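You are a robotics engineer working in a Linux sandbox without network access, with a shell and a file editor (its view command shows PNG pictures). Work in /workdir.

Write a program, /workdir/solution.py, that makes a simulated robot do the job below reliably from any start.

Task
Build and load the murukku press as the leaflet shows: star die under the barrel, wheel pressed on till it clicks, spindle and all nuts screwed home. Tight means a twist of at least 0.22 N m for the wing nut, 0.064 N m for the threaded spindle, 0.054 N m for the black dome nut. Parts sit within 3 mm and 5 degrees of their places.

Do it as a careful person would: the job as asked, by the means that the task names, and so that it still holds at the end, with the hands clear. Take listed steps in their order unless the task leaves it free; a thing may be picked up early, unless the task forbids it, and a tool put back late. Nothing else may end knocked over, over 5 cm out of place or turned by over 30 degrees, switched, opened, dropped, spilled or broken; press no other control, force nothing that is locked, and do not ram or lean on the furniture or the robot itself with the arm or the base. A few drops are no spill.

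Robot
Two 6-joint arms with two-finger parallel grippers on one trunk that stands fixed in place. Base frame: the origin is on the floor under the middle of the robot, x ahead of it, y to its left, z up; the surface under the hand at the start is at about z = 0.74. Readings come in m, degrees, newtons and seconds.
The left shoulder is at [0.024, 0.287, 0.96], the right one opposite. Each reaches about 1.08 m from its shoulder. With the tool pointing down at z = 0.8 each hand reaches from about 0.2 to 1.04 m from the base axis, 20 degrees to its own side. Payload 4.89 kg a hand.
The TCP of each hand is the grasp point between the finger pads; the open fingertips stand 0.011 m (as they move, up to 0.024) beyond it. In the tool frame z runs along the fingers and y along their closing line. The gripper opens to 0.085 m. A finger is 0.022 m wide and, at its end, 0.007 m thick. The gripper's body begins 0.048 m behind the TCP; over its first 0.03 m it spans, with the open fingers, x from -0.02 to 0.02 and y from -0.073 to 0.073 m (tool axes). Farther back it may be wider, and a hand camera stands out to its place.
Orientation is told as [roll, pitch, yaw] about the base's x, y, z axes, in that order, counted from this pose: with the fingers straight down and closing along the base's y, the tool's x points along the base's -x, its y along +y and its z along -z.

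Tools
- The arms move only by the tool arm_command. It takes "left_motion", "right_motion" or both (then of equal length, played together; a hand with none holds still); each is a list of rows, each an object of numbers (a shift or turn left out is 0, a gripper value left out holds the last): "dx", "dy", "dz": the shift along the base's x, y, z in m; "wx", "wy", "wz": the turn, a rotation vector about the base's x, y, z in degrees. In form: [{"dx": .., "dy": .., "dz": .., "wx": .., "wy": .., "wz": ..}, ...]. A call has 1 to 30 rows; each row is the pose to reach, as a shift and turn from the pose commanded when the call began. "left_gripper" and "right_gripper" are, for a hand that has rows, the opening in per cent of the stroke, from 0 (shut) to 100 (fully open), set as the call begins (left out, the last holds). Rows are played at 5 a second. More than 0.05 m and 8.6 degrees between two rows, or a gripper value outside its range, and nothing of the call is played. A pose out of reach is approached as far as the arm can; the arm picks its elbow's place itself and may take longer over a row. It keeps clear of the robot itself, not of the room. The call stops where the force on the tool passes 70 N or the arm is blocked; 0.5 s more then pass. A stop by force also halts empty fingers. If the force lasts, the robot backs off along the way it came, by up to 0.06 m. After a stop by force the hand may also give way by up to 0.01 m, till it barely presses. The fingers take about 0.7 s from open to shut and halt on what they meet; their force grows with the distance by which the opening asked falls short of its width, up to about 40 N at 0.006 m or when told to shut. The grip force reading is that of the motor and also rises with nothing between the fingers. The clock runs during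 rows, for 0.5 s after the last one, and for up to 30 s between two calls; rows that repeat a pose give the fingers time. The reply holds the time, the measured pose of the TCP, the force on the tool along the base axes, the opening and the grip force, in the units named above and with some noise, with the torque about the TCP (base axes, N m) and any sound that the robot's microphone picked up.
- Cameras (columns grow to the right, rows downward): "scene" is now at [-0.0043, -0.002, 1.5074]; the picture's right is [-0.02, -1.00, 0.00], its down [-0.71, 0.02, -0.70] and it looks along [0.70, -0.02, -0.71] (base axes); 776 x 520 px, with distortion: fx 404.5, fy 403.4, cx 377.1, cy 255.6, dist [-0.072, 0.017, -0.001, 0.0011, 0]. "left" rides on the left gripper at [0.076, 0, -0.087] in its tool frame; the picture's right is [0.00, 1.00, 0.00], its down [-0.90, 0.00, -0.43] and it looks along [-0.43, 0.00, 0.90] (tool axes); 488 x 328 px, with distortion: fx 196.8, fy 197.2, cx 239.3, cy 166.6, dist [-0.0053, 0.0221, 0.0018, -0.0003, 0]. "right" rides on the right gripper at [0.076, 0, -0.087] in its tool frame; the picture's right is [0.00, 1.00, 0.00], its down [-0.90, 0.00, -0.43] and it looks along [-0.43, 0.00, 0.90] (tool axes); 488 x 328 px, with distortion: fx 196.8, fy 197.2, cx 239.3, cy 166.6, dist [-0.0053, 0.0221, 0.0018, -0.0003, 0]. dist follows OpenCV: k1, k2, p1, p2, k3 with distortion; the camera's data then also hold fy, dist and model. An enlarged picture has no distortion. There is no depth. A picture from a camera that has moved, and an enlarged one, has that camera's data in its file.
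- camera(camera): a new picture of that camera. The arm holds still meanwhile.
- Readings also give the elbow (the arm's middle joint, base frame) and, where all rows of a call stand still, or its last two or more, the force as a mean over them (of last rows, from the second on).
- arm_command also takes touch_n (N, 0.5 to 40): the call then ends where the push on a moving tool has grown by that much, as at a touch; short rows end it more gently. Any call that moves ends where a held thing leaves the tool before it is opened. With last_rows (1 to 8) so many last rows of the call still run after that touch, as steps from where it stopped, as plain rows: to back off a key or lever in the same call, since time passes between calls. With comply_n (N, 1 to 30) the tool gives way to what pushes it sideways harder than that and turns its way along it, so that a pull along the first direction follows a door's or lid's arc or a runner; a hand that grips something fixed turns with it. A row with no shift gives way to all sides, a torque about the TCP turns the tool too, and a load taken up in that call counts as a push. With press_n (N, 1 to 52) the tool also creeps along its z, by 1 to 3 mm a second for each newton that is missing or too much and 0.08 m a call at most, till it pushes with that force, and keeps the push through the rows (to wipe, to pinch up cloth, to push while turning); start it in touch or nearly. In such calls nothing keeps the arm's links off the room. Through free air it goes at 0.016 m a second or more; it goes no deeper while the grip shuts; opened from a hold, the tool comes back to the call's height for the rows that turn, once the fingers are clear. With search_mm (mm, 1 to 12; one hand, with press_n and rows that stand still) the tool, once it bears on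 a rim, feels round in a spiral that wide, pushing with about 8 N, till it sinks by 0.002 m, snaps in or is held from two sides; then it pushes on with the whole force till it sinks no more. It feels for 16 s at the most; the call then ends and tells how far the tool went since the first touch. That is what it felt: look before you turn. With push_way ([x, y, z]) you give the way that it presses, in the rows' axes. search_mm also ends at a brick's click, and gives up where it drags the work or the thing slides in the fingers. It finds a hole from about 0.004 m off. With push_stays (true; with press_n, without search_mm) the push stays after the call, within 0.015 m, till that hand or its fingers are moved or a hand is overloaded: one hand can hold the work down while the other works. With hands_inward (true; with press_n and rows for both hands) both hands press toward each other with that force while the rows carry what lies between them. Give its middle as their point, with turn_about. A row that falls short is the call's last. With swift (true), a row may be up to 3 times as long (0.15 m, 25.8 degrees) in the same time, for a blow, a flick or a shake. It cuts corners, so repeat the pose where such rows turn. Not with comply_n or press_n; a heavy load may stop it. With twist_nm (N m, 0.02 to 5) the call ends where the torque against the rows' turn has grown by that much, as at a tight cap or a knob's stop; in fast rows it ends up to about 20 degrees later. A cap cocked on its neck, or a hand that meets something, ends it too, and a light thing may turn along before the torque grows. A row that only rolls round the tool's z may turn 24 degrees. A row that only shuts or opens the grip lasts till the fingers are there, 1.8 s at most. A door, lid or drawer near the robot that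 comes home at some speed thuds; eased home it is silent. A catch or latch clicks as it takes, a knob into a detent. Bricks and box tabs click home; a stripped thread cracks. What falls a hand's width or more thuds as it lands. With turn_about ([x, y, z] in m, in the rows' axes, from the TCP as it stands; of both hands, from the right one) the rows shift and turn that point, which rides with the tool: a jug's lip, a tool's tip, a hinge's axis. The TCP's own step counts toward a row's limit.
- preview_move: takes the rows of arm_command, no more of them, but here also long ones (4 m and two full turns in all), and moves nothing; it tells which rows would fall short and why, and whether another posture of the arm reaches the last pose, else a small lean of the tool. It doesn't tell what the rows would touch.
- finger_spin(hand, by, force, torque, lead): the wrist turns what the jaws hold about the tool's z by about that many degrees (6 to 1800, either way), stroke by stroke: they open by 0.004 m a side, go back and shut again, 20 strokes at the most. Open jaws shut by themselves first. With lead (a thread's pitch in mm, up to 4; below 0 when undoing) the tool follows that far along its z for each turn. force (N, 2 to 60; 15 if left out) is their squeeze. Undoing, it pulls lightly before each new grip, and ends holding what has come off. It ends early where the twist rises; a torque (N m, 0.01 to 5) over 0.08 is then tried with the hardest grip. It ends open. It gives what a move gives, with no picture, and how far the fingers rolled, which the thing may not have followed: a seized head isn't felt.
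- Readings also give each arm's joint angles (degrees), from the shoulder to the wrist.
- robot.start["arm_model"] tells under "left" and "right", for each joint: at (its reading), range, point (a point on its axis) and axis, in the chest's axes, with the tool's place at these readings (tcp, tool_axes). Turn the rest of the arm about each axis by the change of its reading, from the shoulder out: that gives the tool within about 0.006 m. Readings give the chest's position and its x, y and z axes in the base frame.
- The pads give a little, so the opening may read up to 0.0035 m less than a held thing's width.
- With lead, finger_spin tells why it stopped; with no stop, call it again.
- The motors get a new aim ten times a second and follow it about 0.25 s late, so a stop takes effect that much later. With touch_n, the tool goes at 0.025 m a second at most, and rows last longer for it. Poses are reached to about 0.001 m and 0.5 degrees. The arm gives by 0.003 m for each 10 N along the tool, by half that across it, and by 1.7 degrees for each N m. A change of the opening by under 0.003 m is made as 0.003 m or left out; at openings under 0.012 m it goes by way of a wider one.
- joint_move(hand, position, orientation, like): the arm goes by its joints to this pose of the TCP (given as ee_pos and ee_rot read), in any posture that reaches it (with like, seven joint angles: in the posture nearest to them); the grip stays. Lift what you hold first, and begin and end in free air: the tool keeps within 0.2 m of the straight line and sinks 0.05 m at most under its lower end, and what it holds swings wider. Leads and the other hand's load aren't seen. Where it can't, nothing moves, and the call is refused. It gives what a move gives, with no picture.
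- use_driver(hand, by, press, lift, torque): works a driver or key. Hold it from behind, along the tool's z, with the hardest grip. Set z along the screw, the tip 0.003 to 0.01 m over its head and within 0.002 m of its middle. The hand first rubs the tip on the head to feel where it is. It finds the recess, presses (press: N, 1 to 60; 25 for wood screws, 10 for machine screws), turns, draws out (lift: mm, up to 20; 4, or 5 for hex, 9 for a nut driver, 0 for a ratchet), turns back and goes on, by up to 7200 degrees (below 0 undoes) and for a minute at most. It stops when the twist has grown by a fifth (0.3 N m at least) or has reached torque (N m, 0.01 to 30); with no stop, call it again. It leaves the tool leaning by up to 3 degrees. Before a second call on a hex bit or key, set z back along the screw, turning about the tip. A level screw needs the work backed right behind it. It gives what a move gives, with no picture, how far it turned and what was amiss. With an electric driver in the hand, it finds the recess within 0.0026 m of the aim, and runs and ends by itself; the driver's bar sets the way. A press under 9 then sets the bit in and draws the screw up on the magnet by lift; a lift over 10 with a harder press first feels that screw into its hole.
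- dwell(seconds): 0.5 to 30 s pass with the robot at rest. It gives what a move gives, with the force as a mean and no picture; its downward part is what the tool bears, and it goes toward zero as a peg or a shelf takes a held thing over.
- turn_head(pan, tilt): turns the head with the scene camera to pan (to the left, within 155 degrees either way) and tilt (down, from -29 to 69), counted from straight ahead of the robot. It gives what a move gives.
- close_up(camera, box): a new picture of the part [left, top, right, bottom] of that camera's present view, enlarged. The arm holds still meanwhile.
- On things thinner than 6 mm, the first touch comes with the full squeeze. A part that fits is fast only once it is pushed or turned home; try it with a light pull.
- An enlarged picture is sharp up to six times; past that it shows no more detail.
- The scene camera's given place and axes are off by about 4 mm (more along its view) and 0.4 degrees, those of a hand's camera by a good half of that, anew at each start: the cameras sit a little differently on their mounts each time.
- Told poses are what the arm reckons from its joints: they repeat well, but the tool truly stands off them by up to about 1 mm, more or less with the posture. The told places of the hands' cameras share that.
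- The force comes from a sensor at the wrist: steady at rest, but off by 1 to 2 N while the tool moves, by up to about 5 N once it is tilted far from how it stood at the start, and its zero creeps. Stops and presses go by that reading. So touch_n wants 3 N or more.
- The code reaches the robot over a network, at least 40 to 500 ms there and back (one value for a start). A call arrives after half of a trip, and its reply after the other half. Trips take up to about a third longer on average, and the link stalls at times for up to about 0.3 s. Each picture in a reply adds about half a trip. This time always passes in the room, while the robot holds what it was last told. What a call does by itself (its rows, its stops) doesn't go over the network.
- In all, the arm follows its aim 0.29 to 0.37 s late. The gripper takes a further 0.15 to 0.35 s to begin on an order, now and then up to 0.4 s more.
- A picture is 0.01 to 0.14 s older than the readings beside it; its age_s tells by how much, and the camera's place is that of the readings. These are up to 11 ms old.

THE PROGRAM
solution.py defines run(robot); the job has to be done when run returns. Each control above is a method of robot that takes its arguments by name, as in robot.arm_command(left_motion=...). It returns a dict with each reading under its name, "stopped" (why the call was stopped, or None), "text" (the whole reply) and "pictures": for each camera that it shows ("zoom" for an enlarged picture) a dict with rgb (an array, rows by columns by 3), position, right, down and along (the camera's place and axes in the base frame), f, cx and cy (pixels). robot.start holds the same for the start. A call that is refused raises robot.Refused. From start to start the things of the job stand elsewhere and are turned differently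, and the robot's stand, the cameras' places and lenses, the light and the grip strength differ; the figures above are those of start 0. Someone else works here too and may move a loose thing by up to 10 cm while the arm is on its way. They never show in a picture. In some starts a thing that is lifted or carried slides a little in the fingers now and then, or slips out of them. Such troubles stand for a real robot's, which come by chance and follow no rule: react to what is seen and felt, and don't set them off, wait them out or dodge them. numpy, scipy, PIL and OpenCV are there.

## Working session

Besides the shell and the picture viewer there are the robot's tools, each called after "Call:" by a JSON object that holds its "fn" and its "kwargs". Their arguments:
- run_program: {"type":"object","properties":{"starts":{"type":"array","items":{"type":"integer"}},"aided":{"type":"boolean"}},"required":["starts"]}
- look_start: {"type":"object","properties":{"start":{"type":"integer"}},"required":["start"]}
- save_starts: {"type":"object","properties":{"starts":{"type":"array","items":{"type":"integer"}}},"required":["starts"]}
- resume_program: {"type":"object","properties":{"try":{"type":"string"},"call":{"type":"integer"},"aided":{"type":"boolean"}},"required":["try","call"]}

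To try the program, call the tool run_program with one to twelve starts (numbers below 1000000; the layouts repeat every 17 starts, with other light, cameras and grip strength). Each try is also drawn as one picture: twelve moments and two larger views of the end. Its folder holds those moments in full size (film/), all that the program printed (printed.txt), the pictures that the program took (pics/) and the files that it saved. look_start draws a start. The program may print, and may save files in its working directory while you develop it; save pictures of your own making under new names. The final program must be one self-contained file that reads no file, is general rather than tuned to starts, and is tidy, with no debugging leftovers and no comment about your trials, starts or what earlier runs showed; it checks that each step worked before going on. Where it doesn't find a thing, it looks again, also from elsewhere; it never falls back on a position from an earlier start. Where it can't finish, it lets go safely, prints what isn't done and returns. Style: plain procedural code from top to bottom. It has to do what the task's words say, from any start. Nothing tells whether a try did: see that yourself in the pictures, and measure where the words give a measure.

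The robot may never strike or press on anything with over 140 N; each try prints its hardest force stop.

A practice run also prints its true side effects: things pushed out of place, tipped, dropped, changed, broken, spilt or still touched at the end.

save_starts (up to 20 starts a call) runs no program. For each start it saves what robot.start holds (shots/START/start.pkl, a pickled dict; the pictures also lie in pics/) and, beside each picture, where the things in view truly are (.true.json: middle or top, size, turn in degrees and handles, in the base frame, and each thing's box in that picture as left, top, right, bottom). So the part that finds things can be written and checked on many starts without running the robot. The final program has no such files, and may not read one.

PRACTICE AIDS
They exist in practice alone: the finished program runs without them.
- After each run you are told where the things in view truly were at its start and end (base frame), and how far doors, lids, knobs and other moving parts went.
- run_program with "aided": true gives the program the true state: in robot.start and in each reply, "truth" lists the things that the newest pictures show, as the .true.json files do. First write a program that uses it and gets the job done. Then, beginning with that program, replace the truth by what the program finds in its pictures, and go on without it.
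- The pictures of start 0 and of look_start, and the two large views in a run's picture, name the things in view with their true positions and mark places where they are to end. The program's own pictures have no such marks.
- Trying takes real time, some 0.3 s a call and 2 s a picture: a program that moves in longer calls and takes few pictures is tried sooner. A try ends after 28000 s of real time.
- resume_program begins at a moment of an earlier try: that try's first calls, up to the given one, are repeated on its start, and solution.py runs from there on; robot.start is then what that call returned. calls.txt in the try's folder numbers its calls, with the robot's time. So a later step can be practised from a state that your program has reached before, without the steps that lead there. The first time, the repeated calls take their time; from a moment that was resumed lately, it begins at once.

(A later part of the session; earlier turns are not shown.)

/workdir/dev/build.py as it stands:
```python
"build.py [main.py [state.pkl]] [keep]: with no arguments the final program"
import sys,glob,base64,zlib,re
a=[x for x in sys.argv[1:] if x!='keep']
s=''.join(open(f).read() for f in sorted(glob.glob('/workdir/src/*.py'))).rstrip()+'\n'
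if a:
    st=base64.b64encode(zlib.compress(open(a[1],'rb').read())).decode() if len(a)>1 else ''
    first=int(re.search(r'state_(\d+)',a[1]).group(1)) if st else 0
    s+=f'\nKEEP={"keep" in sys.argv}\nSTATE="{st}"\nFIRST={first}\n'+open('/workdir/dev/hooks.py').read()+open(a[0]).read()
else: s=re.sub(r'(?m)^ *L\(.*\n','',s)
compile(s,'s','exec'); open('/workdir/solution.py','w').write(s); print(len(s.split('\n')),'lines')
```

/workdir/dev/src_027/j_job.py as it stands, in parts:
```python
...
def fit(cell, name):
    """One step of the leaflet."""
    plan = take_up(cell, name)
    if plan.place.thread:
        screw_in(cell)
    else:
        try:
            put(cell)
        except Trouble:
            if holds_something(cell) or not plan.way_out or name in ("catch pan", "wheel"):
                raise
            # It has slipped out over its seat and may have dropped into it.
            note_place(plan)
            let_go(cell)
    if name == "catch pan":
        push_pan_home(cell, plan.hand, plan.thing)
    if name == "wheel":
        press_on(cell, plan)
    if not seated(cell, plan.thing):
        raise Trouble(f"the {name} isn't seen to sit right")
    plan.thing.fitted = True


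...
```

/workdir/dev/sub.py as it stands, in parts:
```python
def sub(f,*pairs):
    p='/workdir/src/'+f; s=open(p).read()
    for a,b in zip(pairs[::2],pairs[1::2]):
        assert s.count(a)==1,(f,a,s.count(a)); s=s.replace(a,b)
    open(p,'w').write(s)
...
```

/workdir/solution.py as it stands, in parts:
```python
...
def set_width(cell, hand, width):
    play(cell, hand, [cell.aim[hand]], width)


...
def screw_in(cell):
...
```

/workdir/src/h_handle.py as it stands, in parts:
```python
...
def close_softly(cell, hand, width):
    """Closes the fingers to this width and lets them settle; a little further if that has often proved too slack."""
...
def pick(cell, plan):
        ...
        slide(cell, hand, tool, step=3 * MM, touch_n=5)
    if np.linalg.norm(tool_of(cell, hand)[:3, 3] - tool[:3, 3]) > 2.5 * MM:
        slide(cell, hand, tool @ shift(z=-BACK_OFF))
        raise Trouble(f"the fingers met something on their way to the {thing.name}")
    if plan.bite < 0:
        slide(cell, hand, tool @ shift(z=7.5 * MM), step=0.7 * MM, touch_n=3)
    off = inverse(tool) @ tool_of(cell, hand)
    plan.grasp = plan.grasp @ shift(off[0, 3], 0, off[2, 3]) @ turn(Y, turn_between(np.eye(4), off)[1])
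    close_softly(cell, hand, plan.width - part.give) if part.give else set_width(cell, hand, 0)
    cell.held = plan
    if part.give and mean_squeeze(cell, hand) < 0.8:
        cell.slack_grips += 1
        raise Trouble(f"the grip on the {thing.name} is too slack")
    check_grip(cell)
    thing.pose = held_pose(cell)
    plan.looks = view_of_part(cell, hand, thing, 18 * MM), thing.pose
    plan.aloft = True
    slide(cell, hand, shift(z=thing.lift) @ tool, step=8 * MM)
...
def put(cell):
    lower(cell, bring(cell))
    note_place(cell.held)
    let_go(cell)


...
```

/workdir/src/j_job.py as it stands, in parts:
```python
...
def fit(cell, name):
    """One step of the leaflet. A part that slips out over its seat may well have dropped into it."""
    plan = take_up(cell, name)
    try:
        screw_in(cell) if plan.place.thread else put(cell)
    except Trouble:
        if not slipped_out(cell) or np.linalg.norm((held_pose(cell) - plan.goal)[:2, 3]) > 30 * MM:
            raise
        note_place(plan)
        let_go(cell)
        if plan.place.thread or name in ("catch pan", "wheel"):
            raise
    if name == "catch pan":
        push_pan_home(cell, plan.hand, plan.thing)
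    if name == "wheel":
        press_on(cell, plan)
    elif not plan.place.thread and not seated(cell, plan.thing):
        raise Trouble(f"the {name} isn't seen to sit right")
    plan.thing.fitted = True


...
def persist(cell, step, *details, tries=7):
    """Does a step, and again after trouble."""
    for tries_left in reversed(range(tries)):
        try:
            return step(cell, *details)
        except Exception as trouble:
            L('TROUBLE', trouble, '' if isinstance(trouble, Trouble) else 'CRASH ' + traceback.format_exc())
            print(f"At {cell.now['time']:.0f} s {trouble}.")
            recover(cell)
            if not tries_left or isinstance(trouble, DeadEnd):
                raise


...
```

```bash
cd /workdir && python3 dev/build.py && sed -n 1,362p solution.py
```

```text
2026 lines
import itertools
from contextlib import suppress
from types import SimpleNamespace

import cv2
import numpy as np
from numpy.linalg import inv as inverse
from scipy.spatial import ConvexHull, cKDTree
from scipy.spatial.transform import Rotation

# ---------------------------------------------------------------- frames

MM = 0.001
X, Y, Z = np.eye(3)
HANDS = ("left", "right")
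DOWN = np.diag([-1.0, 1.0, -1.0, 1.0])
MIRROR = np.diag([1.0, -1.0, 1.0, 1.0])


def shift(x=0.0, y=0.0, z=0.0):
    T = np.eye(4)
    T[:3, 3] = x, y, z
    return T


def turn(axis, degrees=1.0):
    T = np.eye(4)
    T[:3, :3] = cv2.Rodrigues(np.radians(degrees) * np.asarray(axis, float))[0]
    return T


def apply(T, points):
    return np.asarray(points) @ T[:3, :3].T + T[:3, 3]


def unit(v):
    return v / np.maximum(np.linalg.norm(v, axis=-1, keepdims=True), 1e-12)


def angle(a, b):
    return np.degrees(np.arctan2(np.linalg.norm(np.cross(a, b)), np.dot(a, b)))


def heading(v):
    return np.degrees(np.arctan2(v[1], v[0]))


def wrap(degrees, period=360):
    return (degrees + period / 2) % period - period / 2


def turn_between(A, B):
    """The rotation vector, in degrees, that turns frame A into frame B."""
    return Rotation.from_matrix(B[:3, :3] @ A[:3, :3].T).as_rotvec(degrees=True)


def turned_about(T, point, axis, degrees=1.0):
    return shift(*point) @ turn(axis, degrees) @ shift(*-np.asarray(point)) @ T


def moved_to(T, point):
    return shift(*(np.asarray(point) - T[:3, 3])) @ T


def aligned(T, old, new):
    """T, turned about its origin by the least turn that takes direction old to new."""
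    axis = np.cross(old, new)
    if np.linalg.norm(axis) < 1e-9:
        axis = np.cross(old, [0.6, 0.48, 0.64])
    return turned_about(T, T[:3, 3], unit(axis), angle(old, new))


# ---------------------------------------------------------------- arms

SHOULDER = np.array([0.06, -0.42, 0.96])
UPPER_ARM, FOREARM, WRIST_SIDE, WRIST_AHEAD, TOOL_LENGTH = 0.425, 0.392, 0.134, 0.1, 0.242
JOINT_LOW = np.array([-100, -60, 9, -30, 15, -171])
JOINT_HIGH = np.array([100, 108, 158, 240, 165, 171])


def sided(hand, T):
    """The left arm is the right one's mirror image."""
    return MIRROR @ T @ MIRROR if hand == "left" else T


def arm_frames(hand, q):
    """Frames at shoulder, elbow, first wrist joint, wrist centre and TCP."""
    shoulder = shift(*SHOULDER) @ turn(Z, q[0]) @ turn(Y, q[1])
    elbow = shoulder @ shift(z=UPPER_ARM) @ turn(Y, q[2])
    wrist = elbow @ shift(z=FOREARM) @ turn(Y, -q[3])
    centre = wrist @ shift(WRIST_AHEAD, WRIST_SIDE) @ turn(X, 90 - q[4])
    tcp = centre @ turn(Z, -q[5]) @ DOWN @ shift(z=TOOL_LENGTH)
    return [sided(hand, T) for T in (shoulder, elbow, wrist, centre, tcp)]


def joints_for(hand, tool, leeway=0):
    """Joint angles for a tool pose with the elbow up, or None if it is out of reach."""
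    T = sided(hand, tool)
    w = T[:3, 3] - TOOL_LENGTH * T[:3, 2] - SHOULDER
    radius = np.hypot(w[0], w[1])
    if radius < 0.25:
        return None
    q1 = heading(w) - np.degrees(np.arcsin(WRIST_SIDE / radius))
    plane = turn(Z, -q1)[:3, :3]
    w, R = plane @ w, plane @ T[:3, :3]
    pitch = np.arctan2(-R[0, 2], -R[2, 2])
    ahead, up = w[0] - WRIST_AHEAD * np.cos(pitch), w[2] + WRIST_AHEAD * np.sin(pitch)
    cosine = (ahead ** 2 + up ** 2 - UPPER_ARM ** 2 - FOREARM ** 2) / (2 * UPPER_ARM * FOREARM)
    if abs(cosine) > 1 + leeway / 200:
        return None
    cosine = np.clip(cosine, -1, 1)
    q3 = np.arccos(cosine)
    q2 = np.arctan2(ahead, up) - np.arctan2(FOREARM * np.sin(q3), UPPER_ARM + FOREARM * cosine)
    rest = turn(Y, -np.degrees(pitch))[:3, :3] @ R @ DOWN[:3, :3]
    q5 = np.pi / 2 - np.arctan2(-rest[1, 2], rest[2, 2])
    q6 = np.arctan2(rest[0, 1], rest[0, 0])
    q = np.r_[q1, np.degrees([q2, q3, q2 + q3 - pitch, q5, q6])]
    return q if np.all(q > JOINT_LOW - leeway) and np.all(q < JOINT_HIGH + leeway) else None


# ---------------------------------------------------------------- shapes (given in mm)

def circle(radius, z, count, x=0.0, y=0.0):
    a = np.linspace(0, 2 * np.pi, count, endpoint=False)
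    return np.c_[x + radius * np.cos(a), y + radius * np.sin(a), np.full(count, z)]


def ring(inner, outer, low, high, x=0.0, y=0.0, top=None):
    """A tube along z; top is its outer radius at the upper end if it tapers."""
    top = outer if top is None else top
    rims = {(outer, low), (top, high), (inner, low), (inner, high)}
    return {"ring": MM * np.array([x, y, inner, outer, top, low, high]),
            "circles": [MM * np.array([x, y, r, z]) for r, z in sorted(rims) if r > 0], "lines": [], "bore": MM * inner,
            "loops": [MM * circle(r, z, 12 + 2 * int(outer), x, y) for r, z in ((outer, low), (top, high))]}


def prism(outline, low, high, pose=np.eye(4), corners=True):
    """A convex outline, counter-clockwise, raised from low to high."""
    under, over = (MM * np.c_[outline, np.full(len(outline), z)] for z in (low, high))
    normals = np.r_[unit(np.cross(np.roll(under, -1, 0) - under, Z)), [-Z, Z]] @ pose[:3, :3].T
    under, over = apply(pose, under), apply(pose, over)
    lines = [(loop[i - 1], loop[i]) for loop in (under, over) for i in range(len(loop))]
    return {"normals": normals, "offsets": np.sum(normals * np.r_[under, under[:1], over[:1]], 1),
            "circles": [], "lines": lines + (list(zip(under, over)) if corners else []), "bore": 0,
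            "loops": [under, over]}


def box(x0, x1, y0, y1, z0, z1, pose=np.eye(4)):
    return prism([(x0, y0), (x1, y0), (x1, y1), (x0, y1)], z0, z1, pose)


def rounded(x, y, radius):
    """The outline of a rectangle with round corners."""
    arcs = np.radians([90 * corner + a for corner in range(4) for a in (0, 30, 60, 90)])
    signs = np.repeat([(1, 1), (-1, 1), (-1, -1), (1, -1)], 4, 0)
    return signs * (x - radius, y - radius) + radius * np.c_[np.cos(arcs), np.sin(arcs)]


def unseen(solid):
    """The solid as an obstacle only, with no edges to look for."""
    return {key: value for key, value in solid.items() if key != "ring"} | {"circles": [], "lines": []}


def marks(circles=(), lines=()):
    """Edges on a face: circles as (x, y, radius, z), lines as pairs of points."""
    return {"circles": [MM * np.array(c) for c in circles], "lines": [MM * np.array(ends) for ends in lines]}


def smooth(shape):
    """A convex shape with rounded edges, of which only the outline shows."""
    return [solid | {"smooth": True} for solid in shape]


def between(a, b, step):
    """Points from a to b; both may be lists of points."""
    return np.linspace(a, b, int(np.max(np.linalg.norm(b - a, axis=-1)) / step) + 2)


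def surface(shape, step):
    """Points all over the outside of the shape."""
    points = []
    for solid in shape:
        if "loops" in solid:
            loops = np.array(solid["loops"])
            sides = [between(loops[:, i - 1], loops[:, i], step)[1:] for i in range(loops.shape[1])]
            under, over = np.concatenate(sides).swapaxes(0, 1)
            points += [between(under, over, step)] + [
                between(loop, loop.mean(0) + solid["bore"] * unit(loop - loop.mean(0)), step) for loop in (under, over)]
    points = np.concatenate([patch.reshape(-1, 3) for patch in points])
    return points[np.unique(np.round(points / (0.8 * step)), axis=0, return_index=True)[1]]


def hidden(shape, points, eye):
    """Which of the points the shape hides from the eye."""
    ray = eye - points
    ray[np.abs(ray) < 1e-9] = 1e-9
    out = np.zeros(len(points), bool)
    skin = 0.15 * MM
    for solid in shape:
        if "ring" in solid:
            x, y, inner, outer, top, low, high = solid["ring"]
            ends = (np.array([[low + skin], [high - skin]]) - points[:, 2]) / ray[:, 2]
            flat = points[:, :2] - (x, y)
            a, b, c = np.sum(ray[:, :2] ** 2, 1), np.sum(flat * ray[:, :2], 1), np.sum(flat ** 2, 1)
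            wall, bore = (np.sqrt(np.maximum(b * b - a * (c - r * r), 0))
                          for r in (min(outer, top) - skin, inner + skin))
            enter = np.maximum(np.maximum(ends.min(0), (-b - wall) / a), 0)
            leave = np.minimum(np.minimum(ends.max(0), (-b + wall) / a), 1)
            out |= (enter < leave) & ~((inner > 0) & (enter >= (-b - bore) / a) & (leave <= (-b + bore) / a))
        elif "normals" in solid:
            slope = ray @ solid["normals"].T + 1e-12
            cross = (solid["offsets"] - skin - points @ solid["normals"].T) / slope
            enter = np.maximum(np.where(slope < 0, cross, 0).max(1), 0)
            out |= enter < np.where(slope > 0, cross, 1).min(1)
    return out


def in_sight(blocks, points, eye):
    """Which of the points none of these (shape, pose) pairs hides from the eye."""
    seen = np.ones(len(points), bool)
    for shape, pose in blocks:
        seen &= ~hidden(shape, apply(inverse(pose), points), apply(inverse(pose), eye))
    return seen


def limbs(solid, eye):
    """The two straight outlines of a ring as the eye sees it."""
    x, y, _, outer, top, low, high = solid["ring"]
    to_eye = eye - (x, y, low)
    facing = (outer + (top - outer) * to_eye[2] / (high - low)) / max(np.hypot(*to_eye[:2]), 1e-9)
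    angles = np.arctan2(to_eye[1], to_eye[0]) + np.arccos(np.clip(facing, -1, 1)) * np.array([-1, 1])
    return [[(x + r * np.cos(a), y + r * np.sin(a), z) for r, z in ((outer, low), (top, high))]
            for a in angles if abs(facing) < 0.95]


def edge_points(shape, eye, step):
    """Points and directions along the edges and outlines of the shape that the eye sees."""
    points, ways = [], []
    for solid in shape:
        for x, y, radius, z in solid["circles"]:
            points.append(circle(radius, z, int(2 * np.pi * radius / step) + 1, x, y))
            ways.append(np.cross(Z, points[-1] - (x, y, z)) / radius)
        for a, b in np.array(solid["lines"] + (limbs(solid, eye) if "ring" in solid else [])):
            count = int(np.linalg.norm(b - a) / step + 0.6)
            points.append(a + np.outer((np.arange(count) + 0.5) / max(count, 1), b - a))
            ways.append(np.tile(unit(b - a), (count, 1)))
    points, ways = np.concatenate(points), np.concatenate(ways)
    seen = ~hidden(shape, points, eye)
    return points[seen], ways[seen]


# ---------------------------------------------------------------- the kit (mm; origin under the base's middle)

SIDES = (1, -1)
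STUD_Y, SIDE_RING_Y, PLATE_TOP, DECK_TOP, STUD_TOP = 58, 115.5, 7.9, 52, 160.2
STUDS = [ring(0, 3.8, DECK_TOP, STUD_TOP, y=side * STUD_Y) for side in SIDES]
BASE = [box(-55.3, 55.3, -150.7, 150.7, 0, PLATE_TOP), box(-36, 36, -72, 72, 41.5, DECK_TOP),
        box(-36, 36, 54, 72, PLATE_TOP, 41.5), box(-36, 36, -72, -54, PLATE_TOP, 41.5),
        box(50.4, 56.4, -39.5, 39.5, PLATE_TOP, 18.8), ring(29.65, 33, DECK_TOP, 55.7),
        marks([(0, 0, 20.6, DECK_TOP)]),
        *[ring(29, 32.8, PLATE_TOP, 11, y=side * SIDE_RING_Y) for side in SIDES],
        *STUDS]

BOARD_LOW, BOARD_HIGH, BOARD_THICKNESS = MM * np.array([-230, -430]), MM * np.array([110, 430]), 12 * MM
AREA_LOW, AREA_HIGH = MM * np.array([-250, -540]), MM * np.array([260, 540])
TABLE_HEIGHT = 0.74
HOLDERS = [ring(6.5, 14.3, 0, 28.3, 53.7, -365),
           *[ring(0, 3, 0, 8, x, y) for x, y in ((-100, -200), (-100, -275), (-176, -270))],
           *[ring(0, radius, 0, top, x, y) for x, radius, top in ((-20, 6, 10), (-20, 3.3, 15), (60, 3, 20))
             for y in (-210, -265)],
           *[box(-60, -20, y - 4, y + 4, 0, 10) for y in (255, 335)]]
LEAFLET, LEAFLET_ROOM = [box(0, 1, -214, 214, 0, 306)], [box(-10, 10, -250, 250, -15, 325)]

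DIE = [ring(25.7, 27.95, 1.3, 12), ring(0, 26.65, 0, 3), marks([(0, 0, 25, 3)])]
WING = [(7.5, 2.6), (15.9, 7.1), (18.25, 16.6), (17.1, 18.9), (12.8, 19.7), (10.6, 18.9), (7, 12)]
PAN_RIM = np.c_[rounded(49.7, 51.6, 9), np.full(16, 12.6)]


def kind(shape, colour, grips, count=1, spin=0, rests=(0, 90, 180), homes=(), fill=0.9, ridged=False, give=0, clear=0.45,
         either_way=False):
    """A kind of part, standing on its origin as it does in the press.

    A grip is (point between the pads, width, how far the fingertips reach past it, closing directions).
    spin is the turn after which the part looks the same (0: round), rests are the tilts it can lie at,
    and homes the places of its holders on the board."""
    cloud, sparse = (np.r_[points, points[points[:, 2] < points[:, 2].min() + 1e-6] * (0.95, 0.95, 0)]
                     for points in (surface(shape, 2 * MM), surface(shape, 4 * MM)))
    hull = ConvexHull(np.concatenate([loop for solid in shape for loop in solid.get("loops", ())] + [cloud[cloud[:, 2] == 0]]))
    return SimpleNamespace(shape=shape, colour=colour, grips=grips, count=count, spin=spin, rests=rests, homes=homes,
                           lying=next((tilt for tilt in rests if 80 < tilt < 120), None),
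                           fill=fill, ridged=ridged, clear=clear, either_way=either_way, give=give * MM, cloud=cloud, faces=hull.equations,
                           sparse=np.r_[sparse, hull.points[hull.vertices]],
                           middle=(cloud.min(0) + cloud.max(0)) / 2, radius=np.ptp(cloud, axis=0).max() / 2)


ALL_ROUND = range(0, 360, 15)
DIE_GRIPS = [((0, 0, 9), 56, 4, ALL_ROUND), ((0, 0, 4.5), 56, 3, ALL_ROUND)]
KINDS = {
    "catch pan": kind([marks(lines=list(zip(PAN_RIM, np.roll(PAN_RIM, 1, 0)))), box(-58, -50.2, -16, 16, 9.6, 30),
                       unseen(prism(rounded(49, 51, 9), 0, 12))], "steel",
                      [((-54, 0, 23), 8, 7.5, (90, 270))], spin=360, rests=(0,)),
    "steel die": kind(DIE, "steel", DIE_GRIPS, count=2, rests=(0, 180)),
    "star die": kind(DIE, "brass", DIE_GRIPS, rests=(0, 180), fill=0.7),
    "barrel": kind([ring(22.2, 24.55, 1.2, 62), ring(21.45, 23.35, 0, 61.4)], "brass",
                   [((0, 0, z), 49, 10, ALL_ROUND) for z in (50, 36, 20)], rests=(0, 90), fill=0.6),
    "dough": kind(smooth([ring(0, 17.4, 0, 2.8, top=19.5), ring(0, 19.5, 2.8, 33.2),
                          ring(0, 19.5, 33.2, 36, top=17.4)]), "dough", [((0, 0, 26), 39, 7, ALL_ROUND)],
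                  rests=(0, 90), fill=0.75, give=2.7, clear=0.35, either_way=True),
    "piston": kind([ring(0, 21.2, 1.5, 10), ring(0, 9, 10, 36)], "steel", [((0, 0, 31), 18, 4.5, ALL_ROUND)],
                   rests=(0, 115, 180)),
    "sleeve": kind([ring(4.5, 7.95, 0.8, 84)], "steel", [((0, 0, z), 16, 9, ALL_ROUND) for z in (72, 52)], count=2,
                   rests=(0, 90), homes=[(60, -210, 0), (60, -265, 0)], fill=0.25, either_way=True),
    "bridge": kind([box(-15, 15, -72.8, 72.8, 0, 12), ring(6.1, 13.5, 12, 22),
                    marks([(0, side * STUD_Y, 4.3, 12) for side in SIDES])], "green",
                   [((0, 0, 7), 30, 5, (90, 270)), ((0, 0, 18), 27, 4, ALL_ROUND)], spin=180,
                   homes=[(-40, 295, 10)]),
    "washer": kind([ring(4.8, 9.95, 0.4, 2.4)], "steel", [((0, 0, 1.2), 20, -2, ALL_ROUND)], count=2, rests=(0,),
                   homes=[(-20, -210, 10), (-20, -265, 10)], either_way=True),
    "wing nut": kind([ring(4.4, 8.3, 0, 12), *[prism(WING, -1.7, 1.7, turn(Z, a) @ turn(X, 90), False)
                                               for a in (0, 180)]], "brass",
                     [((0, 0, 6), 16.5, 3.5, (0, 180)), ((0, 0, 15.5), 36.5, 4.5, (90, 270))], count=2, spin=180,
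                     fill=0.55),
    "spindle": kind([ring(0, 4.3, 1.2, 59), ring(0, 12.4, 59, 71.5), ring(0, 4.2, 71.5, 89), ring(0, 2.5, 89, 97),
                     unseen(ring(0, 5, 1.2, 59))], "steel", [((0, 0, 65.3), 25.5, 5, ALL_ROUND)],
                    rests=(69, 76, 83, 90, 97, 104), fill=0.75, ridged=True, clear=0.3),
    "wheel": kind([ring(30.8, 38.9, 1.3, 8), ring(5.1, 11, 1.3, 18),
                   *[box(10, 32, -4.1, 4.1, 2.4, 7, turn(Z, a)) for a in (0, 120, 240)]], "red",
                  [((0, 0, 13.5), 22, 3.5, ALL_ROUND), ((0, 0, 4.5), 77.8, 4, ALL_ROUND)], spin=120, rests=(0, 165),
                  fill=0.55),
    "dome nut": kind([ring(0, 10.9, 0.6, 12.6), ring(0, 10.9, 12.6, 17.1, top=7), marks([(0, 0, 4.5, 0.6)])], "black",
                     [((0, 0, z), 22, bite, ALL_ROUND) for z, bite in ((7.5, 4.5), (9.5, 3.5), (4, 3.5))], fill=0.45),
}


# ---------------------------------------------------------------- the gripper (mm, tool frame)

STROKE = 85.3 * MM
CAMERA = shift(0.0755, 0, -0.0874) @ turn(Y, -25.48) @ turn(Z, 90)
PAD_EDGES = [marks(lines=[line for s in SIDES for line in (
    ((11, s * 43.85, -26.4), (11, s * 43.85, 5)), ((11, s * 48.94, -26.4), (11, s * 48.94, 5)),
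    ((11, s * 43.85, -26.4), (11, s * 48.94, -26.4)), ((-11, s * 42.48, -20.4), (-11, s * 42.48, 5)),
    ((-5, s * 42.48, 11), (5, s * 42.48, 11)), ((10.04, s * 43.85, 8.85), (10.04, s * 48.94, 8.85)))])]
FINGER = [prism(rounded(11, 18.75, 5.5) - (0, 18.75), -6.4, 0, turn(X, 90)), box(-8, 8, 0, 12.5, -45, -6.5),
          box(-14, 14, -2, 33, -62, -44)]
BODY = [box(-20, 20, -76, 76, -95, -48), ring(0, 38, -170, -95), box(-56, -32, -15, 15, -125, -82),
        box(62, 98, -15, 15, -118, -81), box(35, 70, -15, 15, -128, -100)]
FINGER_POINTS = np.r_[surface(FINGER[:2], 3.5 * MM), surface(FINGER[2:], 7 * MM)]
BODY_POINTS = surface(BODY, 12 * MM)


def fingertip(width):
    """How far the fingertips stand beyond the TCP at this opening."""
    return MM * (np.sqrt(57.15 ** 2 - (width / MM / 2 - 4.9) ** 2) - 31.9)


def finger_frames(width):
    return [turn(Z, a) @ shift(0, width / 2, fingertip(width)) for a in (0, 180)]


# ---------------------------------------------------------------- fitting shapes to pictures

def tone_of(rgb):
```

```bash
cd /workdir && sed -n 363,775p solution.py
```

```text
    return np.log(cv2.GaussianBlur(rgb.astype(np.float32), (0, 0), 0.8) + 20)


def make_view(picture, lens=np.eye(4), blocks=()):
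    """A picture with its camera frame; blocks are (shape, pose) pairs that stand in the way."""
    eye = np.eye(4)
    axes = np.array([picture[k] for k in ("right", "down", "along")]).T
    eye[:3, :3], eye[:3, 3] = Rotation.from_matrix(axes).as_matrix(), picture["position"]
    rgb = np.asarray(picture["rgb"])
    return {"rgb": rgb, "tone": tone_of(rgb), "eye": eye @ lens, "f": picture["f"],
            "centre": np.array([picture["cx"], picture["cy"]]), "blocks": list(blocks), "open": np.ones(rgb.shape[:2], np.float32)}


def project(view, points):
    local = apply(inverse(view["eye"]), points)
    return view["centre"] + view["f"] * local[..., :2] / np.maximum(local[..., 2:], 1e-3)


def rays(view, pixels):
    flat = (np.asarray(pixels, float) - view["centre"]) / view["f"]
    return unit(np.concatenate([flat, np.ones_like(flat[..., :1])], -1)) @ view["eye"][:3, :3].T


def at_height(view, pixels, z):
    way = rays(view, pixels)
    return view["eye"][:3, 3] + way * (z - view["eye"][2, 3]) / way[..., 2:]


def sample(image, pixels):
    pixels = pixels.astype(np.float32)
    return cv2.remap(image, pixels[..., 0], pixels[..., 1], cv2.INTER_LINEAR, borderMode=cv2.BORDER_REPLICATE)


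def pixel_size(view, point):
    return np.linalg.norm(point - view["eye"][:3, 3]) / view["f"]


def outline_in(view, shape, pose, spacing):
    """The shape's visible edge points (in its own frame), their pixels and the pixels' normals."""
    eye = view["eye"][:3, 3]
    points, ways = edge_points(shape, apply(inverse(pose), eye), spacing * pixel_size(view, pose[:3, 3]))
    world = apply(pose, points)
    pixels = project(view, world)
    along = unit(project(view, apply(pose, points + 1e-4 * ways)) - pixels)
    keep = np.all((pixels > 3) & (pixels < np.array(view["rgb"].shape[1::-1]) - 4), 1)
    if "smooth" in shape[0] and keep.any():
        rim = ConvexHull(pixels, qhull_options="QJ").equations
        keep &= np.max(pixels @ rim[:, :2].T + rim[:, 2], 1) > -0.5
    keep &= in_sight(view["blocks"], world, eye)
    return points[keep], pixels[keep], along[keep, ::-1] * (1, -1)


def unexplained(view):
    """The view with the edges of its blocks shut out."""
    mask = np.ones_like(view["open"])
    for shape, pose in view["blocks"]:
        for pixel in outline_in(view, shape, pose, 2)[1]:
            cv2.circle(mask, np.round(pixel).astype(int).tolist(), int(0.7 * MM / pixel_size(view, pose[:3, 3]) + 3), 0, -1)
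    return view | {"open": mask}


def nearest_edges(view, pixels, normals, reach):
    """For each pixel, the distance along its normal to the likeliest edge, and how clear that is."""
    steps = np.arange(-np.ceil(reach) - 2, np.ceil(reach) + 2.1, 0.5)
    line = pixels[:, None] + steps[:, None] * normals[:, None]
    side = normals[:, None, ::-1] * (1, -1)
    tone = sum(sample(view["tone"], line + k * side) for k in (-2, 0, 2)) / 3
    slope = np.linalg.norm(tone[:, 2:] - tone[:, :-2], axis=2)
    before, here, after = slope[:, :-2], slope[:, 1:-1], slope[:, 2:]
    where = steps[2:-2] + 0.25 * (before - after) / np.minimum(before - 2 * here + after, -1e-6)
    clear = here ** 2 / (here ** 2 + 0.06 ** 2) * (here >= before) * (here > after) * sample(view["open"], line[:, 2:-2])
    best = np.argmax(clear * np.exp(-np.minimum(0.5 * (where / (0.6 * reach)) ** 2, 30)), 1)
    rows = np.arange(len(pixels))
    return np.clip(where[rows, best], -2 * reach, 2 * reach), clear[rows, best]


def nudge(x):
    """A small shift (mm) and turn (degrees) as a frame."""
    return shift(*MM * x[:3]) @ turn(x[3:6])


def refine(scenes, spread, reaches=(8, 6, 4, 3, 2, 2), spacing=6):
    """Fits the parameters x, expected within spread of zero, so that the (view, shape, pose) triples
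    of scenes(x) lie on the pictures' edges. Gives x and the share of the edges found in each view."""
    spread = np.asarray(spread, float)
    x = np.zeros(len(spread))
    for reach in reaches:
        A, b, shares = np.diag(1 / spread ** 2), -x / spread ** 2, []
        varied = [scenes(x + 0.01 * e) for e in np.eye(len(x))]
        for i, (view, shape, pose) in enumerate(scenes(x)):
            points, pixels, normals = outline_in(view, shape, pose, spacing)
            if len(points) < 8:
                shares.append(0.0)
                continue
            miss, clear = nearest_edges(view, pixels, normals, reach)
            J = np.array([np.sum((project(v[i][0], apply(v[i][2], points)) - pixels) * normals, 1) / 0.01
                          for v in varied]).T
            weight = clear / (1 + (miss / (0.5 * reach)) ** 2) ** 2 * spacing / (6 * reach ** 2)
            A += J.T @ (J * weight[:, None])
            b += J.T @ (weight * miss)
            shares.append(float(np.mean(clear * np.exp(-0.5 * (miss / 1.5) ** 2))))
        x = x + np.linalg.solve(A, b)
    return x, np.array(shares)


def fit_pose(views, shape, guess, spread, frame=None, reaches=(8, 6, 4, 3, 2, 2)):
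    """The shape's pose near the guess; spread is the doubt along and about the axes of the frame
    (given on the shape), else of the room. The shape may swell a little, so that its size in a
    picture doesn't count for too much."""
    points = edge_points(shape, Z, 5 * MM)[0]
    middle, size = points.mean(0), np.ptp(points, axis=0).max()
    at = shift(*apply(guess, middle)) if frame is None else guess @ frame
    rest = inverse(at) @ guess

    def scenes(x):
        swell = shift(*middle) @ np.diag([1 + x[6] * MM / size] * 3 + [1]) @ shift(*-middle)
        return [(view, shape, at @ nudge(x) @ rest @ swell) for view in views]

    return at @ nudge(refine(scenes, [*spread, 0.25], reaches)[0]) @ rest


def edge_field(view, scale):
    """The picture's edges, shrunk by scale, as two channels: cosine and sine of twice their angle."""
    slopes = (cv2.Sobel(view["tone"], cv2.CV_32F, *order, scale=0.25) * view["open"][..., None] for order in ((1, 0), (0, 1)))
    gx, gy = (np.float32(scale) * cv2.resize(cv2.GaussianBlur(slope, (0, 0), 0.6 * np.sqrt(scale ** 2 - 0.99)), None,
                                 fx=1 / scale, fy=1 / scale, interpolation=cv2.INTER_AREA) for slope in slopes)
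    xx, yy, xy = np.sum(gx * gx, 2), np.sum(gy * gy, 2), np.sum(gx * gy, 2)
    return cv2.GaussianBlur(np.dstack([xx - yy, 2 * xy]) / (xx + yy + 0.15 ** 2)[..., None], (0, 0), 0.7)


def best_shifts(views, shape, guesses, offsets, grain):
    """For each guess, the offset at which its edges agree best with the pictures: (score, pose), best first."""
    scores = np.zeros((len(guesses), len(offsets)))
    for view in views:
        scale = max(grain / pixel_size(view, guesses[0][:3, 3]), 1.0)
        span = int(1.3 * np.linalg.norm(offsets, axis=1).max() / grain) + 1
        field = np.pad(edge_field(view, scale), ((span + 1,) * 2, (span + 1,) * 2, (0, 0)))
        windows = np.lib.stride_tricks.sliding_window_view(field, (2 * span + 1,) * 2, (0, 1))
        for score, guess in zip(scores, guesses):
            points, pixels, n = outline_in(view, shape, guess, 2.5 * scale)
            if len(points):
                middle = apply(guess, points.mean(0))
                moves = np.round((project(view, middle + offsets) - project(view, middle)) / scale).astype(int)
                across, down = span + np.clip(moves, -span, span).T
                u, v = ((pixels + 0.5) / scale + 1).astype(int).T
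                wanted = np.c_[n[:, 0] ** 2 - n[:, 1] ** 2, 2 * n[:, 0] * n[:, 1]].astype(np.float32)
                score += np.einsum("ij,ijkl->kl", wanted, windows[v, u])[down, across] - 0.15 * len(n)
    found = [(score.max(), shift(*offsets[score.argmax()]) @ guess) for score, guess in zip(scores, guesses)]
    return sorted(found, key=lambda pair: -pair[0])


def grid(x, y, z, step):
    """Offsets (given in mm) that fill a box round zero."""
    sides = [step * np.arange(-round(half / step), round(half / step) + 1) for half in (x, y, z)]
    return MM * np.array(list(itertools.product(*sides)))


def agreement(views, shape, pose):
    """The length of edge (mm) that the pictures confirm, less a part of what they don't, and its share."""
    found = total = 0.0
    for view in views:
        points, pixels, normals = outline_in(view, shape, pose, 4)
        if len(points):
            miss, clear = nearest_edges(view, pixels, normals, 2)
            length = 4 * pixel_size(view, pose[:3, 3]) / MM
            found += length * np.sum(clear * np.exp(-0.5 * (miss / 1.2) ** 2))
            total += length * len(points)
    return found - 0.4 * total, found / max(total, 1e-9)


def fits(views, shape, guesses, offsets, grain=MM, tries=5, spread=(3, 3, 3, 8, 8, 8), frame=None):
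    """The most promising of the guesses, shifted by the offsets and refined."""
    coarse = min(max(2.5 * grain / pixel_size(views[0], guesses[0][:3, 3]), 3), 12)
    starts = []
    for _, guess in best_shifts(views, shape, guesses, offsets, grain):
        if len(starts) < 2 or all(np.linalg.norm(turn_between(guess, other)) > 14 for other in starts):
            starts.append(guess)
        if len(starts) == tries:
            break
    return [fit_pose(views, shape, guess, spread, frame, np.geomspace(coarse, 2, 7)) for guess in starts]


def locate(views, shape, *search):
    """The best of the fits: (pose, score, share)."""
    return max(((pose, *agreement(views, shape, pose)) for pose in fits(views, shape, *search)), key=lambda fit: fit[1])


# ---------------------------------------------------------------- finding the parts in pictures

# Colours as log(red / green), log(blue / green) and log(brightness), each relative to the mat's.
COLOURS = {"mat": [(0, 0, 0), (0, 0, -0.35), (0, 0, 0.5)], "wood": [(0.14, -0.57, 0.25), (0.14, -0.55, -0.3)],
           "green": [(-0.66, -0.57, 0.2), (-0.6, -0.55, -0.5), (-0.4, -0.48, 0.6)],
           "red": [(0.8, -0.36, -0.4), (1.1, -0.3, -1.2)],
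           "steel": [(-0.15, -0.28, 0.3), (-0.15, -0.28, 1.0)], "black": [(-0.13, -0.22, -0.8), (-0.1, -0.2, -1.5)],
           "brass": [(0.1, -1.1, 0.5), (0.3, -1.05, -0.6), (-0.1, -0.9, 1.1)], "dough": [(0.02, -0.68, 0.85)]}
MAT_HUE = np.array([0.17, 0.25])
LIFT = 35 * MM


def colour_mask(view, colour):
    if np.shape(view.get("colours")) != view["open"].shape:
        tone = np.log(cv2.GaussianBlur(view["rgb"].astype(np.float32), (0, 0), 1) + 4)
        hues = np.dstack([tone[..., 0] - tone[..., 1], tone[..., 2] - tone[..., 1], tone[..., 1]])
        mat = np.linalg.norm(hues[..., :2] - MAT_HUE, axis=2) < 0.15
        hues -= np.median(hues[mat], 0) if mat.mean() > 0.05 else np.r_[MAT_HUE, np.median(hues[..., 2]) - 0.25]
        far = [np.min([np.sum(((hues - np.float32(tint)) * np.float32((1.4, 1, 0.3))) ** 2, 2) for tint in tints], 0)
               for tints in COLOURS.values()]
        view["colours"] = np.argmin(far, 0)
    return view["colours"] == list(COLOURS).index(colour)


def in_picture(view, points, border=0.0):
    pixels = project(view, points)
    return np.all((pixels > border) & (pixels < np.array(view["rgb"].shape[1::-1]) - 1 - border), -1)


def covered(view, blocks):
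    """The pixels that these (shape, pose) pairs take up."""
    mask = np.zeros(view["rgb"].shape[:2], np.uint8)
    for shape, pose in blocks:
        for solid in shape:
            if "loops" in solid:
                local = apply(inverse(view["eye"]) @ pose, np.concatenate(solid["loops"]))
                if local[:, 2].min() > 0.01:
                    corners = view["centre"] + view["f"] * local[:, :2] / local[:, 2:]
                    cv2.fillConvexPoly(mask, cv2.convexHull(np.round(corners).astype(np.int32)), 1)
    return mask


def disc(view, point, size):
    across = int(size / pixel_size(view, point)) | 1
    return cv2.getStructuringElement(cv2.MORPH_ELLIPSE, (across, across))


def colour_share(views, part, pose, colour=None):
    """How much of the part's outline, as far as it is in sight, is filled with its own or this colour."""
    points, right, seen = apply(pose, part.sparse), 0, 1
    for view in views:
        inside, shown = covered(view, [(part.shape, pose)]), np.zeros(view["rgb"].shape[:2], np.uint8)
        for pixel in project(view, points[in_sight(view["blocks"], points, view["eye"][:3, 3])]):
            cv2.circle(shown, pixel.astype(int).tolist(), int(3 * MM / pixel_size(view, points[0])) + 1, 1, -1)
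        right += np.sum(inside & shown & colour_mask(view, colour or part.colour))
        seen += np.sum(inside & shown)
    return right / seen


def shrunk(view, factor):
    small = {key: cv2.resize(view[key], None, fx=factor, fy=factor, interpolation=cv2.INTER_AREA) for key in ("rgb", "open")}
    return view | small | {"tone": tone_of(small["rgb"]), "f": view["f"] * factor, "centre": (view["centre"] + 0.5) * factor - 0.5}


def prepared(views, part, point):
    """A soft part may be a little out of shape, so it is seen coarsely. Shiny ridges are smoothed over,
    so that only the outline of a ridged part is left."""
    if part.give:
        return [shrunk(view, min(pixel_size(view, point) / (0.6 * MM), 1)) for view in views]
    if not part.ridged:
        return views
    return [view | {"tone": cv2.GaussianBlur(cv2.morphologyEx(view["tone"], cv2.MORPH_CLOSE, disc(view, point, 5 * MM)),
                                             (0, 0), 1)} for view in views]


def on_board(cell, points, border=0.0):
    flat = apply(inverse(cell.base), points)[..., :2]
    return np.all((flat > BOARD_LOW + border) & (flat < BOARD_HIGH - border), -1)


def ground(cell, points, margin=0.0):
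    return cell.base[2, 3] - BOARD_THICKNESS * ~on_board(cell, points, -margin)


def resting(cell, part, point, rotation):
    """The part, so turned, with its middle over the point and its lowest spot on the ground."""
    pose = shift(*point) @ rotation @ shift(*-part.middle)
    points = apply(pose, part.sparse)
    return shift(z=np.max(ground(cell, points) - points[:, 2])) @ pose


def resting_poses(cell, part, point, step):
    """The ways in which the part may lie at this point: flat, or leaning over the board's edge."""
    outs = [out for out in np.array([X, -X, Y, -Y]) @ cell.base[:3, :3].T
            if on_board(cell, point - part.radius * out) and not on_board(cell, point + 12 * MM * out)]
    poses = []
    for tilt in part.rests:
        for yaw in range(0, 360 if tilt % 180 else part.spin or 1, step):
            rotation = turn(Z, yaw) @ turn(X, tilt)
            poses.append(resting(cell, part, point, rotation))
            for out in outs:
                beyond = next(spot for spot in point + MM * np.outer(range(0, 20, 2), out)
                              if not on_board(cell, spot - 3 * MM * out))
                leaning = [resting(cell, part, beyond, turn(np.cross(Z, out), lean) @ rotation) for lean in range(6, 30, 2)]
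                poses.append(min(leaning, key=lambda pose: apply(pose, part.middle)[2]))
    return poses


def tumbled_poses(cell, part, point):
    """The part at this point, turned every way and raised clear of the ground."""
    step = 15 if part.radius > 20 * MM else 20
    poses = [resting(cell, part, point, turn(Z, yaw) @ turn(X, tilt) @ turn(Z, roll - np.sign(90 - tilt) * yaw))
             for tilt in range(0, 181, step) for roll in range(0, part.spin or 1, step + 10)
             for yaw in np.linspace(0, 360, int(360 / step * np.sin(np.radians(tilt))) + 1, endpoint=False)]
    return [shift(z=max(point[2] - apply(pose, part.middle)[2], 0)) @ pose for pose in poses]


def settled(cell, part, pose):
    """The pose with the small errors in its height and slope taken out; None unless it lies on level ground."""
    facing = -part.faces[:, :3] @ pose[2, :3]
    foot = part.faces[np.argmax(facing / -(part.faces @ np.r_[part.middle, 1])), :3]
    down, middle = pose[:3, :3] @ foot, apply(pose, part.middle)
    level = resting(cell, part, middle, aligned(moved_to(pose, (0, 0, 0)), down, -Z))
    points = apply(level, part.sparse)
    feet = points[points[:, 2] < points[:, 2].min() + 0.5 * MM]
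    near = angle(down, -Z) < (12 if part.give else 5) and np.linalg.norm(apply(level, part.middle) - middle) < 3 * MM
    return level if near and np.all(feet[:, 2] - ground(cell, feet) < MM) else None


def flipped(part, pose):
    return pose @ turned_about(np.eye(4), part.middle, X, 180)


def blobs(cell, view, colour, heights):
    """Patches of this colour that nothing known explains: (point at each of the heights, area in square mm)."""
    centre = at_height(view, np.array(view["rgb"].shape[1::-1]) / 2, cell.base[2, 3])
    known = view["blocks"] + scenery(cell) + [(LEAFLET_ROOM, cell.leaflet @ shift(-10 * MM))]
    mask = colour_mask(view, colour) > cv2.dilate(covered(view, known), disc(view, centre, 9 * MM))
    mask = cv2.morphologyEx(mask.astype(np.uint8), cv2.MORPH_CLOSE, disc(view, centre, 4 * MM))
    flat = apply(inverse(cell.base), at_height(view, np.c_[columns, rows], cell.base[2, 3] + 5 * MM))[:, :2]
    mask[rows, columns] = np.all((flat > AREA_LOW) & (flat < AREA_HIGH), 1)
    mask = cv2.morphologyEx(mask, cv2.MORPH_OPEN, disc(view, centre, 3 * MM))
    _, _, stats, middles = cv2.connectedComponentsWithStats(mask)
    return [(point, area * (pixel_size(view, point) / MM) ** 2) for height in heights
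            for point, area in zip(at_height(view, middles[1:], cell.base[2, 3] + height * MM), stats[1:, 4])]


def the_press(cell):
    """The press as far as it is built, as (shape, pose) pairs."""
    return [(BASE, cell.base)] + [(KINDS[thing.name].shape, thing.pose) for thing in cell.things if thing.fitted]


def scenery(cell, without=None):
    """All that is known to stand on the table, as (shape, pose) pairs."""
    return [(BASE, cell.base), (HOLDERS, cell.base), (LEAFLET, cell.leaflet)] + [
        (KINDS[thing.name].shape, thing.pose) for thing in cell.things if thing is not without]


def candidates(cell, views, name):
    """Fits of the part at all the unexplained patches of its colour: (quality, pose), best first.
    A standing sleeve mirrors the mat, so that only its top shows."""
    part, heights = KINDS[name], (10, 80) if name == "sleeve" else (10,)
    size = np.prod(np.sort(np.ptp(part.cloud, axis=0))[1:]) / MM ** 2
    patches = sorted((patch for view in views for patch in blobs(cell, view, part.colour, heights)), key=lambda p: -p[1])
    tried, found = [], []
    for point, area in patches:
        seeing = [view for view in views if in_picture(view, point, 5)]
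        if area < 0.07 * size or not seeing or any(np.linalg.norm(point - other) < 12 * MM for other in tried):
            continue
        tried.append(point)
        doubt = np.clip(max(0.8 * part.radius / MM, 0.6 * np.sqrt(area)), 14, 36)
        pose, _, share = locate(prepared(seeing, part, point), part.shape, resting_poses(cell, part, point, 15),
                                grid(doubt, doubt, 3, 1.5), 1.3 * MM, 3, (3, 3, 1.5, 6, 6, 6))
        found.append((share * min(colour_share(seeing, part, pose) / part.fill, 1), pose))
    return sorted(found, key=lambda pair: -pair[0])


def loose(name, pose):
    return SimpleNamespace(name=name, pose=pose, fitted=False, placed=False, lift=LIFT)


def middle_of(thing):
    return apply(thing.pose, KINDS[thing.name].middle)


def missing(cell, name):
    return KINDS[name].count - sum(thing.name == name for thing in cell.things)


def forget(cell, thing):
    cell.things = [other for other in cell.things if other is not thing]


def add_thing(cell, thing):
    """Notes a part if one of its kind is missing, no other is in its place and it wasn't sought there in vain."""
    taken = [middle_of(other) for other in cell.things] + [point for name, point in cell.mistaken if name == thing.name]
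    if missing(cell, thing.name) and all(np.linalg.norm(point - middle_of(thing)) > 14 * MM for point in taken):
        cell.things.append(thing)


def spot_parts(cell, views):
    """Finds the loose parts in the pictures: on their holders, then anywhere. For those that don't show
    clearly, what was known before counts for more than a faint likeness."""
    before, faint = [thing for thing in cell.things if not thing.fitted], []
    cell.things = [thing for thing in cell.things if thing.fitted]
    for name, part in KINDS.items():
        for home in (cell.base @ shift(*MM * np.array(home)) for home in part.homes):
            seeing = [view for view in views if in_picture(view, apply(home, part.middle), 10)]
            if seeing and missing(cell, name):
                pose, _, share = locate(seeing, part.shape, [home], grid(3, 3, 0, 1), MM, 1, (2, 2, 1, 1, 1, 2))
                if share > 0.45:
                    add_thing(cell, loose(name, pose))
    for name in sorted(KINDS, key=lambda name: -KINDS[name].radius * (0.8 if name == "barrel" else 1)):
        for quality, pose in candidates(cell, views, name) if missing(cell, name) else ():
            if quality > 0.42:
                add_thing(cell, loose(name, pose))
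            elif quality > 0.15:
                faint.append((quality, loose(name, pose)))
    for thing in before + [thing for _, thing in sorted(faint, key=lambda pair: -pair[0])]:
        add_thing(cell, thing)
# ---------------------------------------------------------------- moving

class Trouble(Exception):
    """Something didn't go as it should."""
```

```bash
cd /workdir && python3 - <<'E'
exec(open('/workdir/dev/sub.py').read())
sub('h_handle.py','''    close_softly(cell, hand, plan.width - part.give) if part.give else set_width(cell, hand, 0)
''','''    if part.give:
        close_softly(cell, hand, plan.width - part.give)
    else:
        set_width(cell, hand, 0)
''')
sub('j_job.py','''        screw_in(cell) if plan.place.thread else put(cell)
''','''        if plan.place.thread:
            screw_in(cell)
        else:
            put(cell)
''','''            print(f"At {cell.now['time']:.0f} s {trouble}.")
''','''            print(f"Trouble: {trouble}.")
''')
sub('a_geom.py','import itertools\n','''"""Builds and loads the murukku press in the leaflet's order.

Parts are found by their colour and measured by fitting their shapes to the edges in the hand cameras' pictures.
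Each one is gripped, brought to its seat, lowered by touch and then checked by sight, sound or twist.
Poses are 4 x 4 matrices in the base frame (m); `cell` holds the robot and all that is known of the table."""

import itertools
''')
import glob,re
fs=sorted(glob.glob('/workdir/src/*.py'))
for f in fs:
    s=open(f).read().strip('\n')+'\n'
    open(f,'w').write(s+('\n\n' if f!=fs[-1] else ''))
E
python3 dev/build.py; awk 'length>125{print FILENAME":"FNR": "length}' src/*.py | grep -v "^$" | wc -l; awk 'length>125{print FNR": "$0}' solution.py; python3 -m pyflakes solution.py 2>&1 | head; python3 - <<'E'
import ast,re,collections
s=open('/workdir/solution.py').read(); t=ast.parse(s)
names=collections.Counter(re.findall(r'[A-Za-z_]\w*',s))
defs=[n.name for n in t.body if isinstance(n,(ast.FunctionDef,ast.ClassDef))]+[x.id for n in t.body if isinstance(n,ast.Assign) for tg in n.targets for x in ast.walk(tg) if isinstance(x,ast.Name)]
print('unused',[d for d in defs if names[d]<2])
for f in ast.walk(t):
    if isinstance(f,ast.FunctionDef):
        used={x.id for x in ast.walk(f) if isinstance(x,ast.Name) and isinstance(x.ctx,ast.Load)}
        st={x.id for x in ast.walk(f) if isinstance(x,ast.Name) and isinstance(x.ctx,ast.Store)}|{a.arg for a in f.args.args}
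        if st-used-{'_'}: print(f.name,st-used-{'_'})
E
```

```text
2041 lines
18
294:     hull = ConvexHull(np.concatenate([loop for solid in shape for loop in solid.get("loops", ())] + [cloud[cloud[:, 2] == 0]]))
297:                            fill=fill, ridged=ridged, clear=clear, either_way=either_way, give=give * MM, cloud=cloud, faces=hull.equations,
379:             "centre": np.array([picture["cx"], picture["cy"]]), "blocks": list(blocks), "open": np.ones(rgb.shape[:2], np.float32)}
492:     slopes = (cv2.Sobel(view["tone"], cv2.CV_32F, *order, scale=0.25) * view["open"][..., None] for order in ((1, 0), (0, 1)))
617:     return view | small | {"tone": tone_of(small["rgb"]), "f": view["f"] * factor, "centre": (view["centre"] + 0.5) * factor - 0.5}
1066:     """Two poses from which the hand's camera sees the points well, and from different sides; none if they are out of reach."""
1143:             and shown > 0.45 and (pose[2, 2] > 0 or thing.name != "catch pan") and colour_share(views, part, pose) > 0.3 * part.fill)
1311:                 found.append((6 * skew + (abs(lean) + abs(cant)) / 60 + (abs(aside) - bite) / (10 * MM), grasp, high - low, 0))
1326:             + max(joints[0][4] - 138, 0) / 8 + 0.3 * (joints[0][5] / 170) ** 4 + 0.5 * (angle(stations[0][0][:3, 2], -Z) / 45) ** 2)
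1604:     if np.linalg.norm(off[:2]) > 3.2 * MM or off[2] > 2.5 * MM or angle(pose[:3, 2], Z) > (2.2 if part.shape is DIE else 4.5):
1637:     stop = follow(cell, plan.hand, [cell.aim[plan.hand]] * (width is not None) + poses + poses[-1:] * pause, width, **options)
1809:         return seat(within_reach(on_base(cell, 0, side * STUD_Y, 157.5), 44), entry=3, slack=2, tilts=[0], grips=1, way_in=low,
1817:     return seat(on_base(cell, 0, 0, 224), slack=2.5, grips=1, way_in=low, back_off=SHORT_BACK_OFF, thread=thread(1, 0.08, 32))
1982:     choices = [(leaving(cell, tree, plan.hand, place, shift(z=2 * MM) @ goal @ plan.grasp, plan.width) + 10 * rank, place, goal)
python3.13: No module named pyflakes
unused ['run']
photo {'without'}
search_board {'name'}
```

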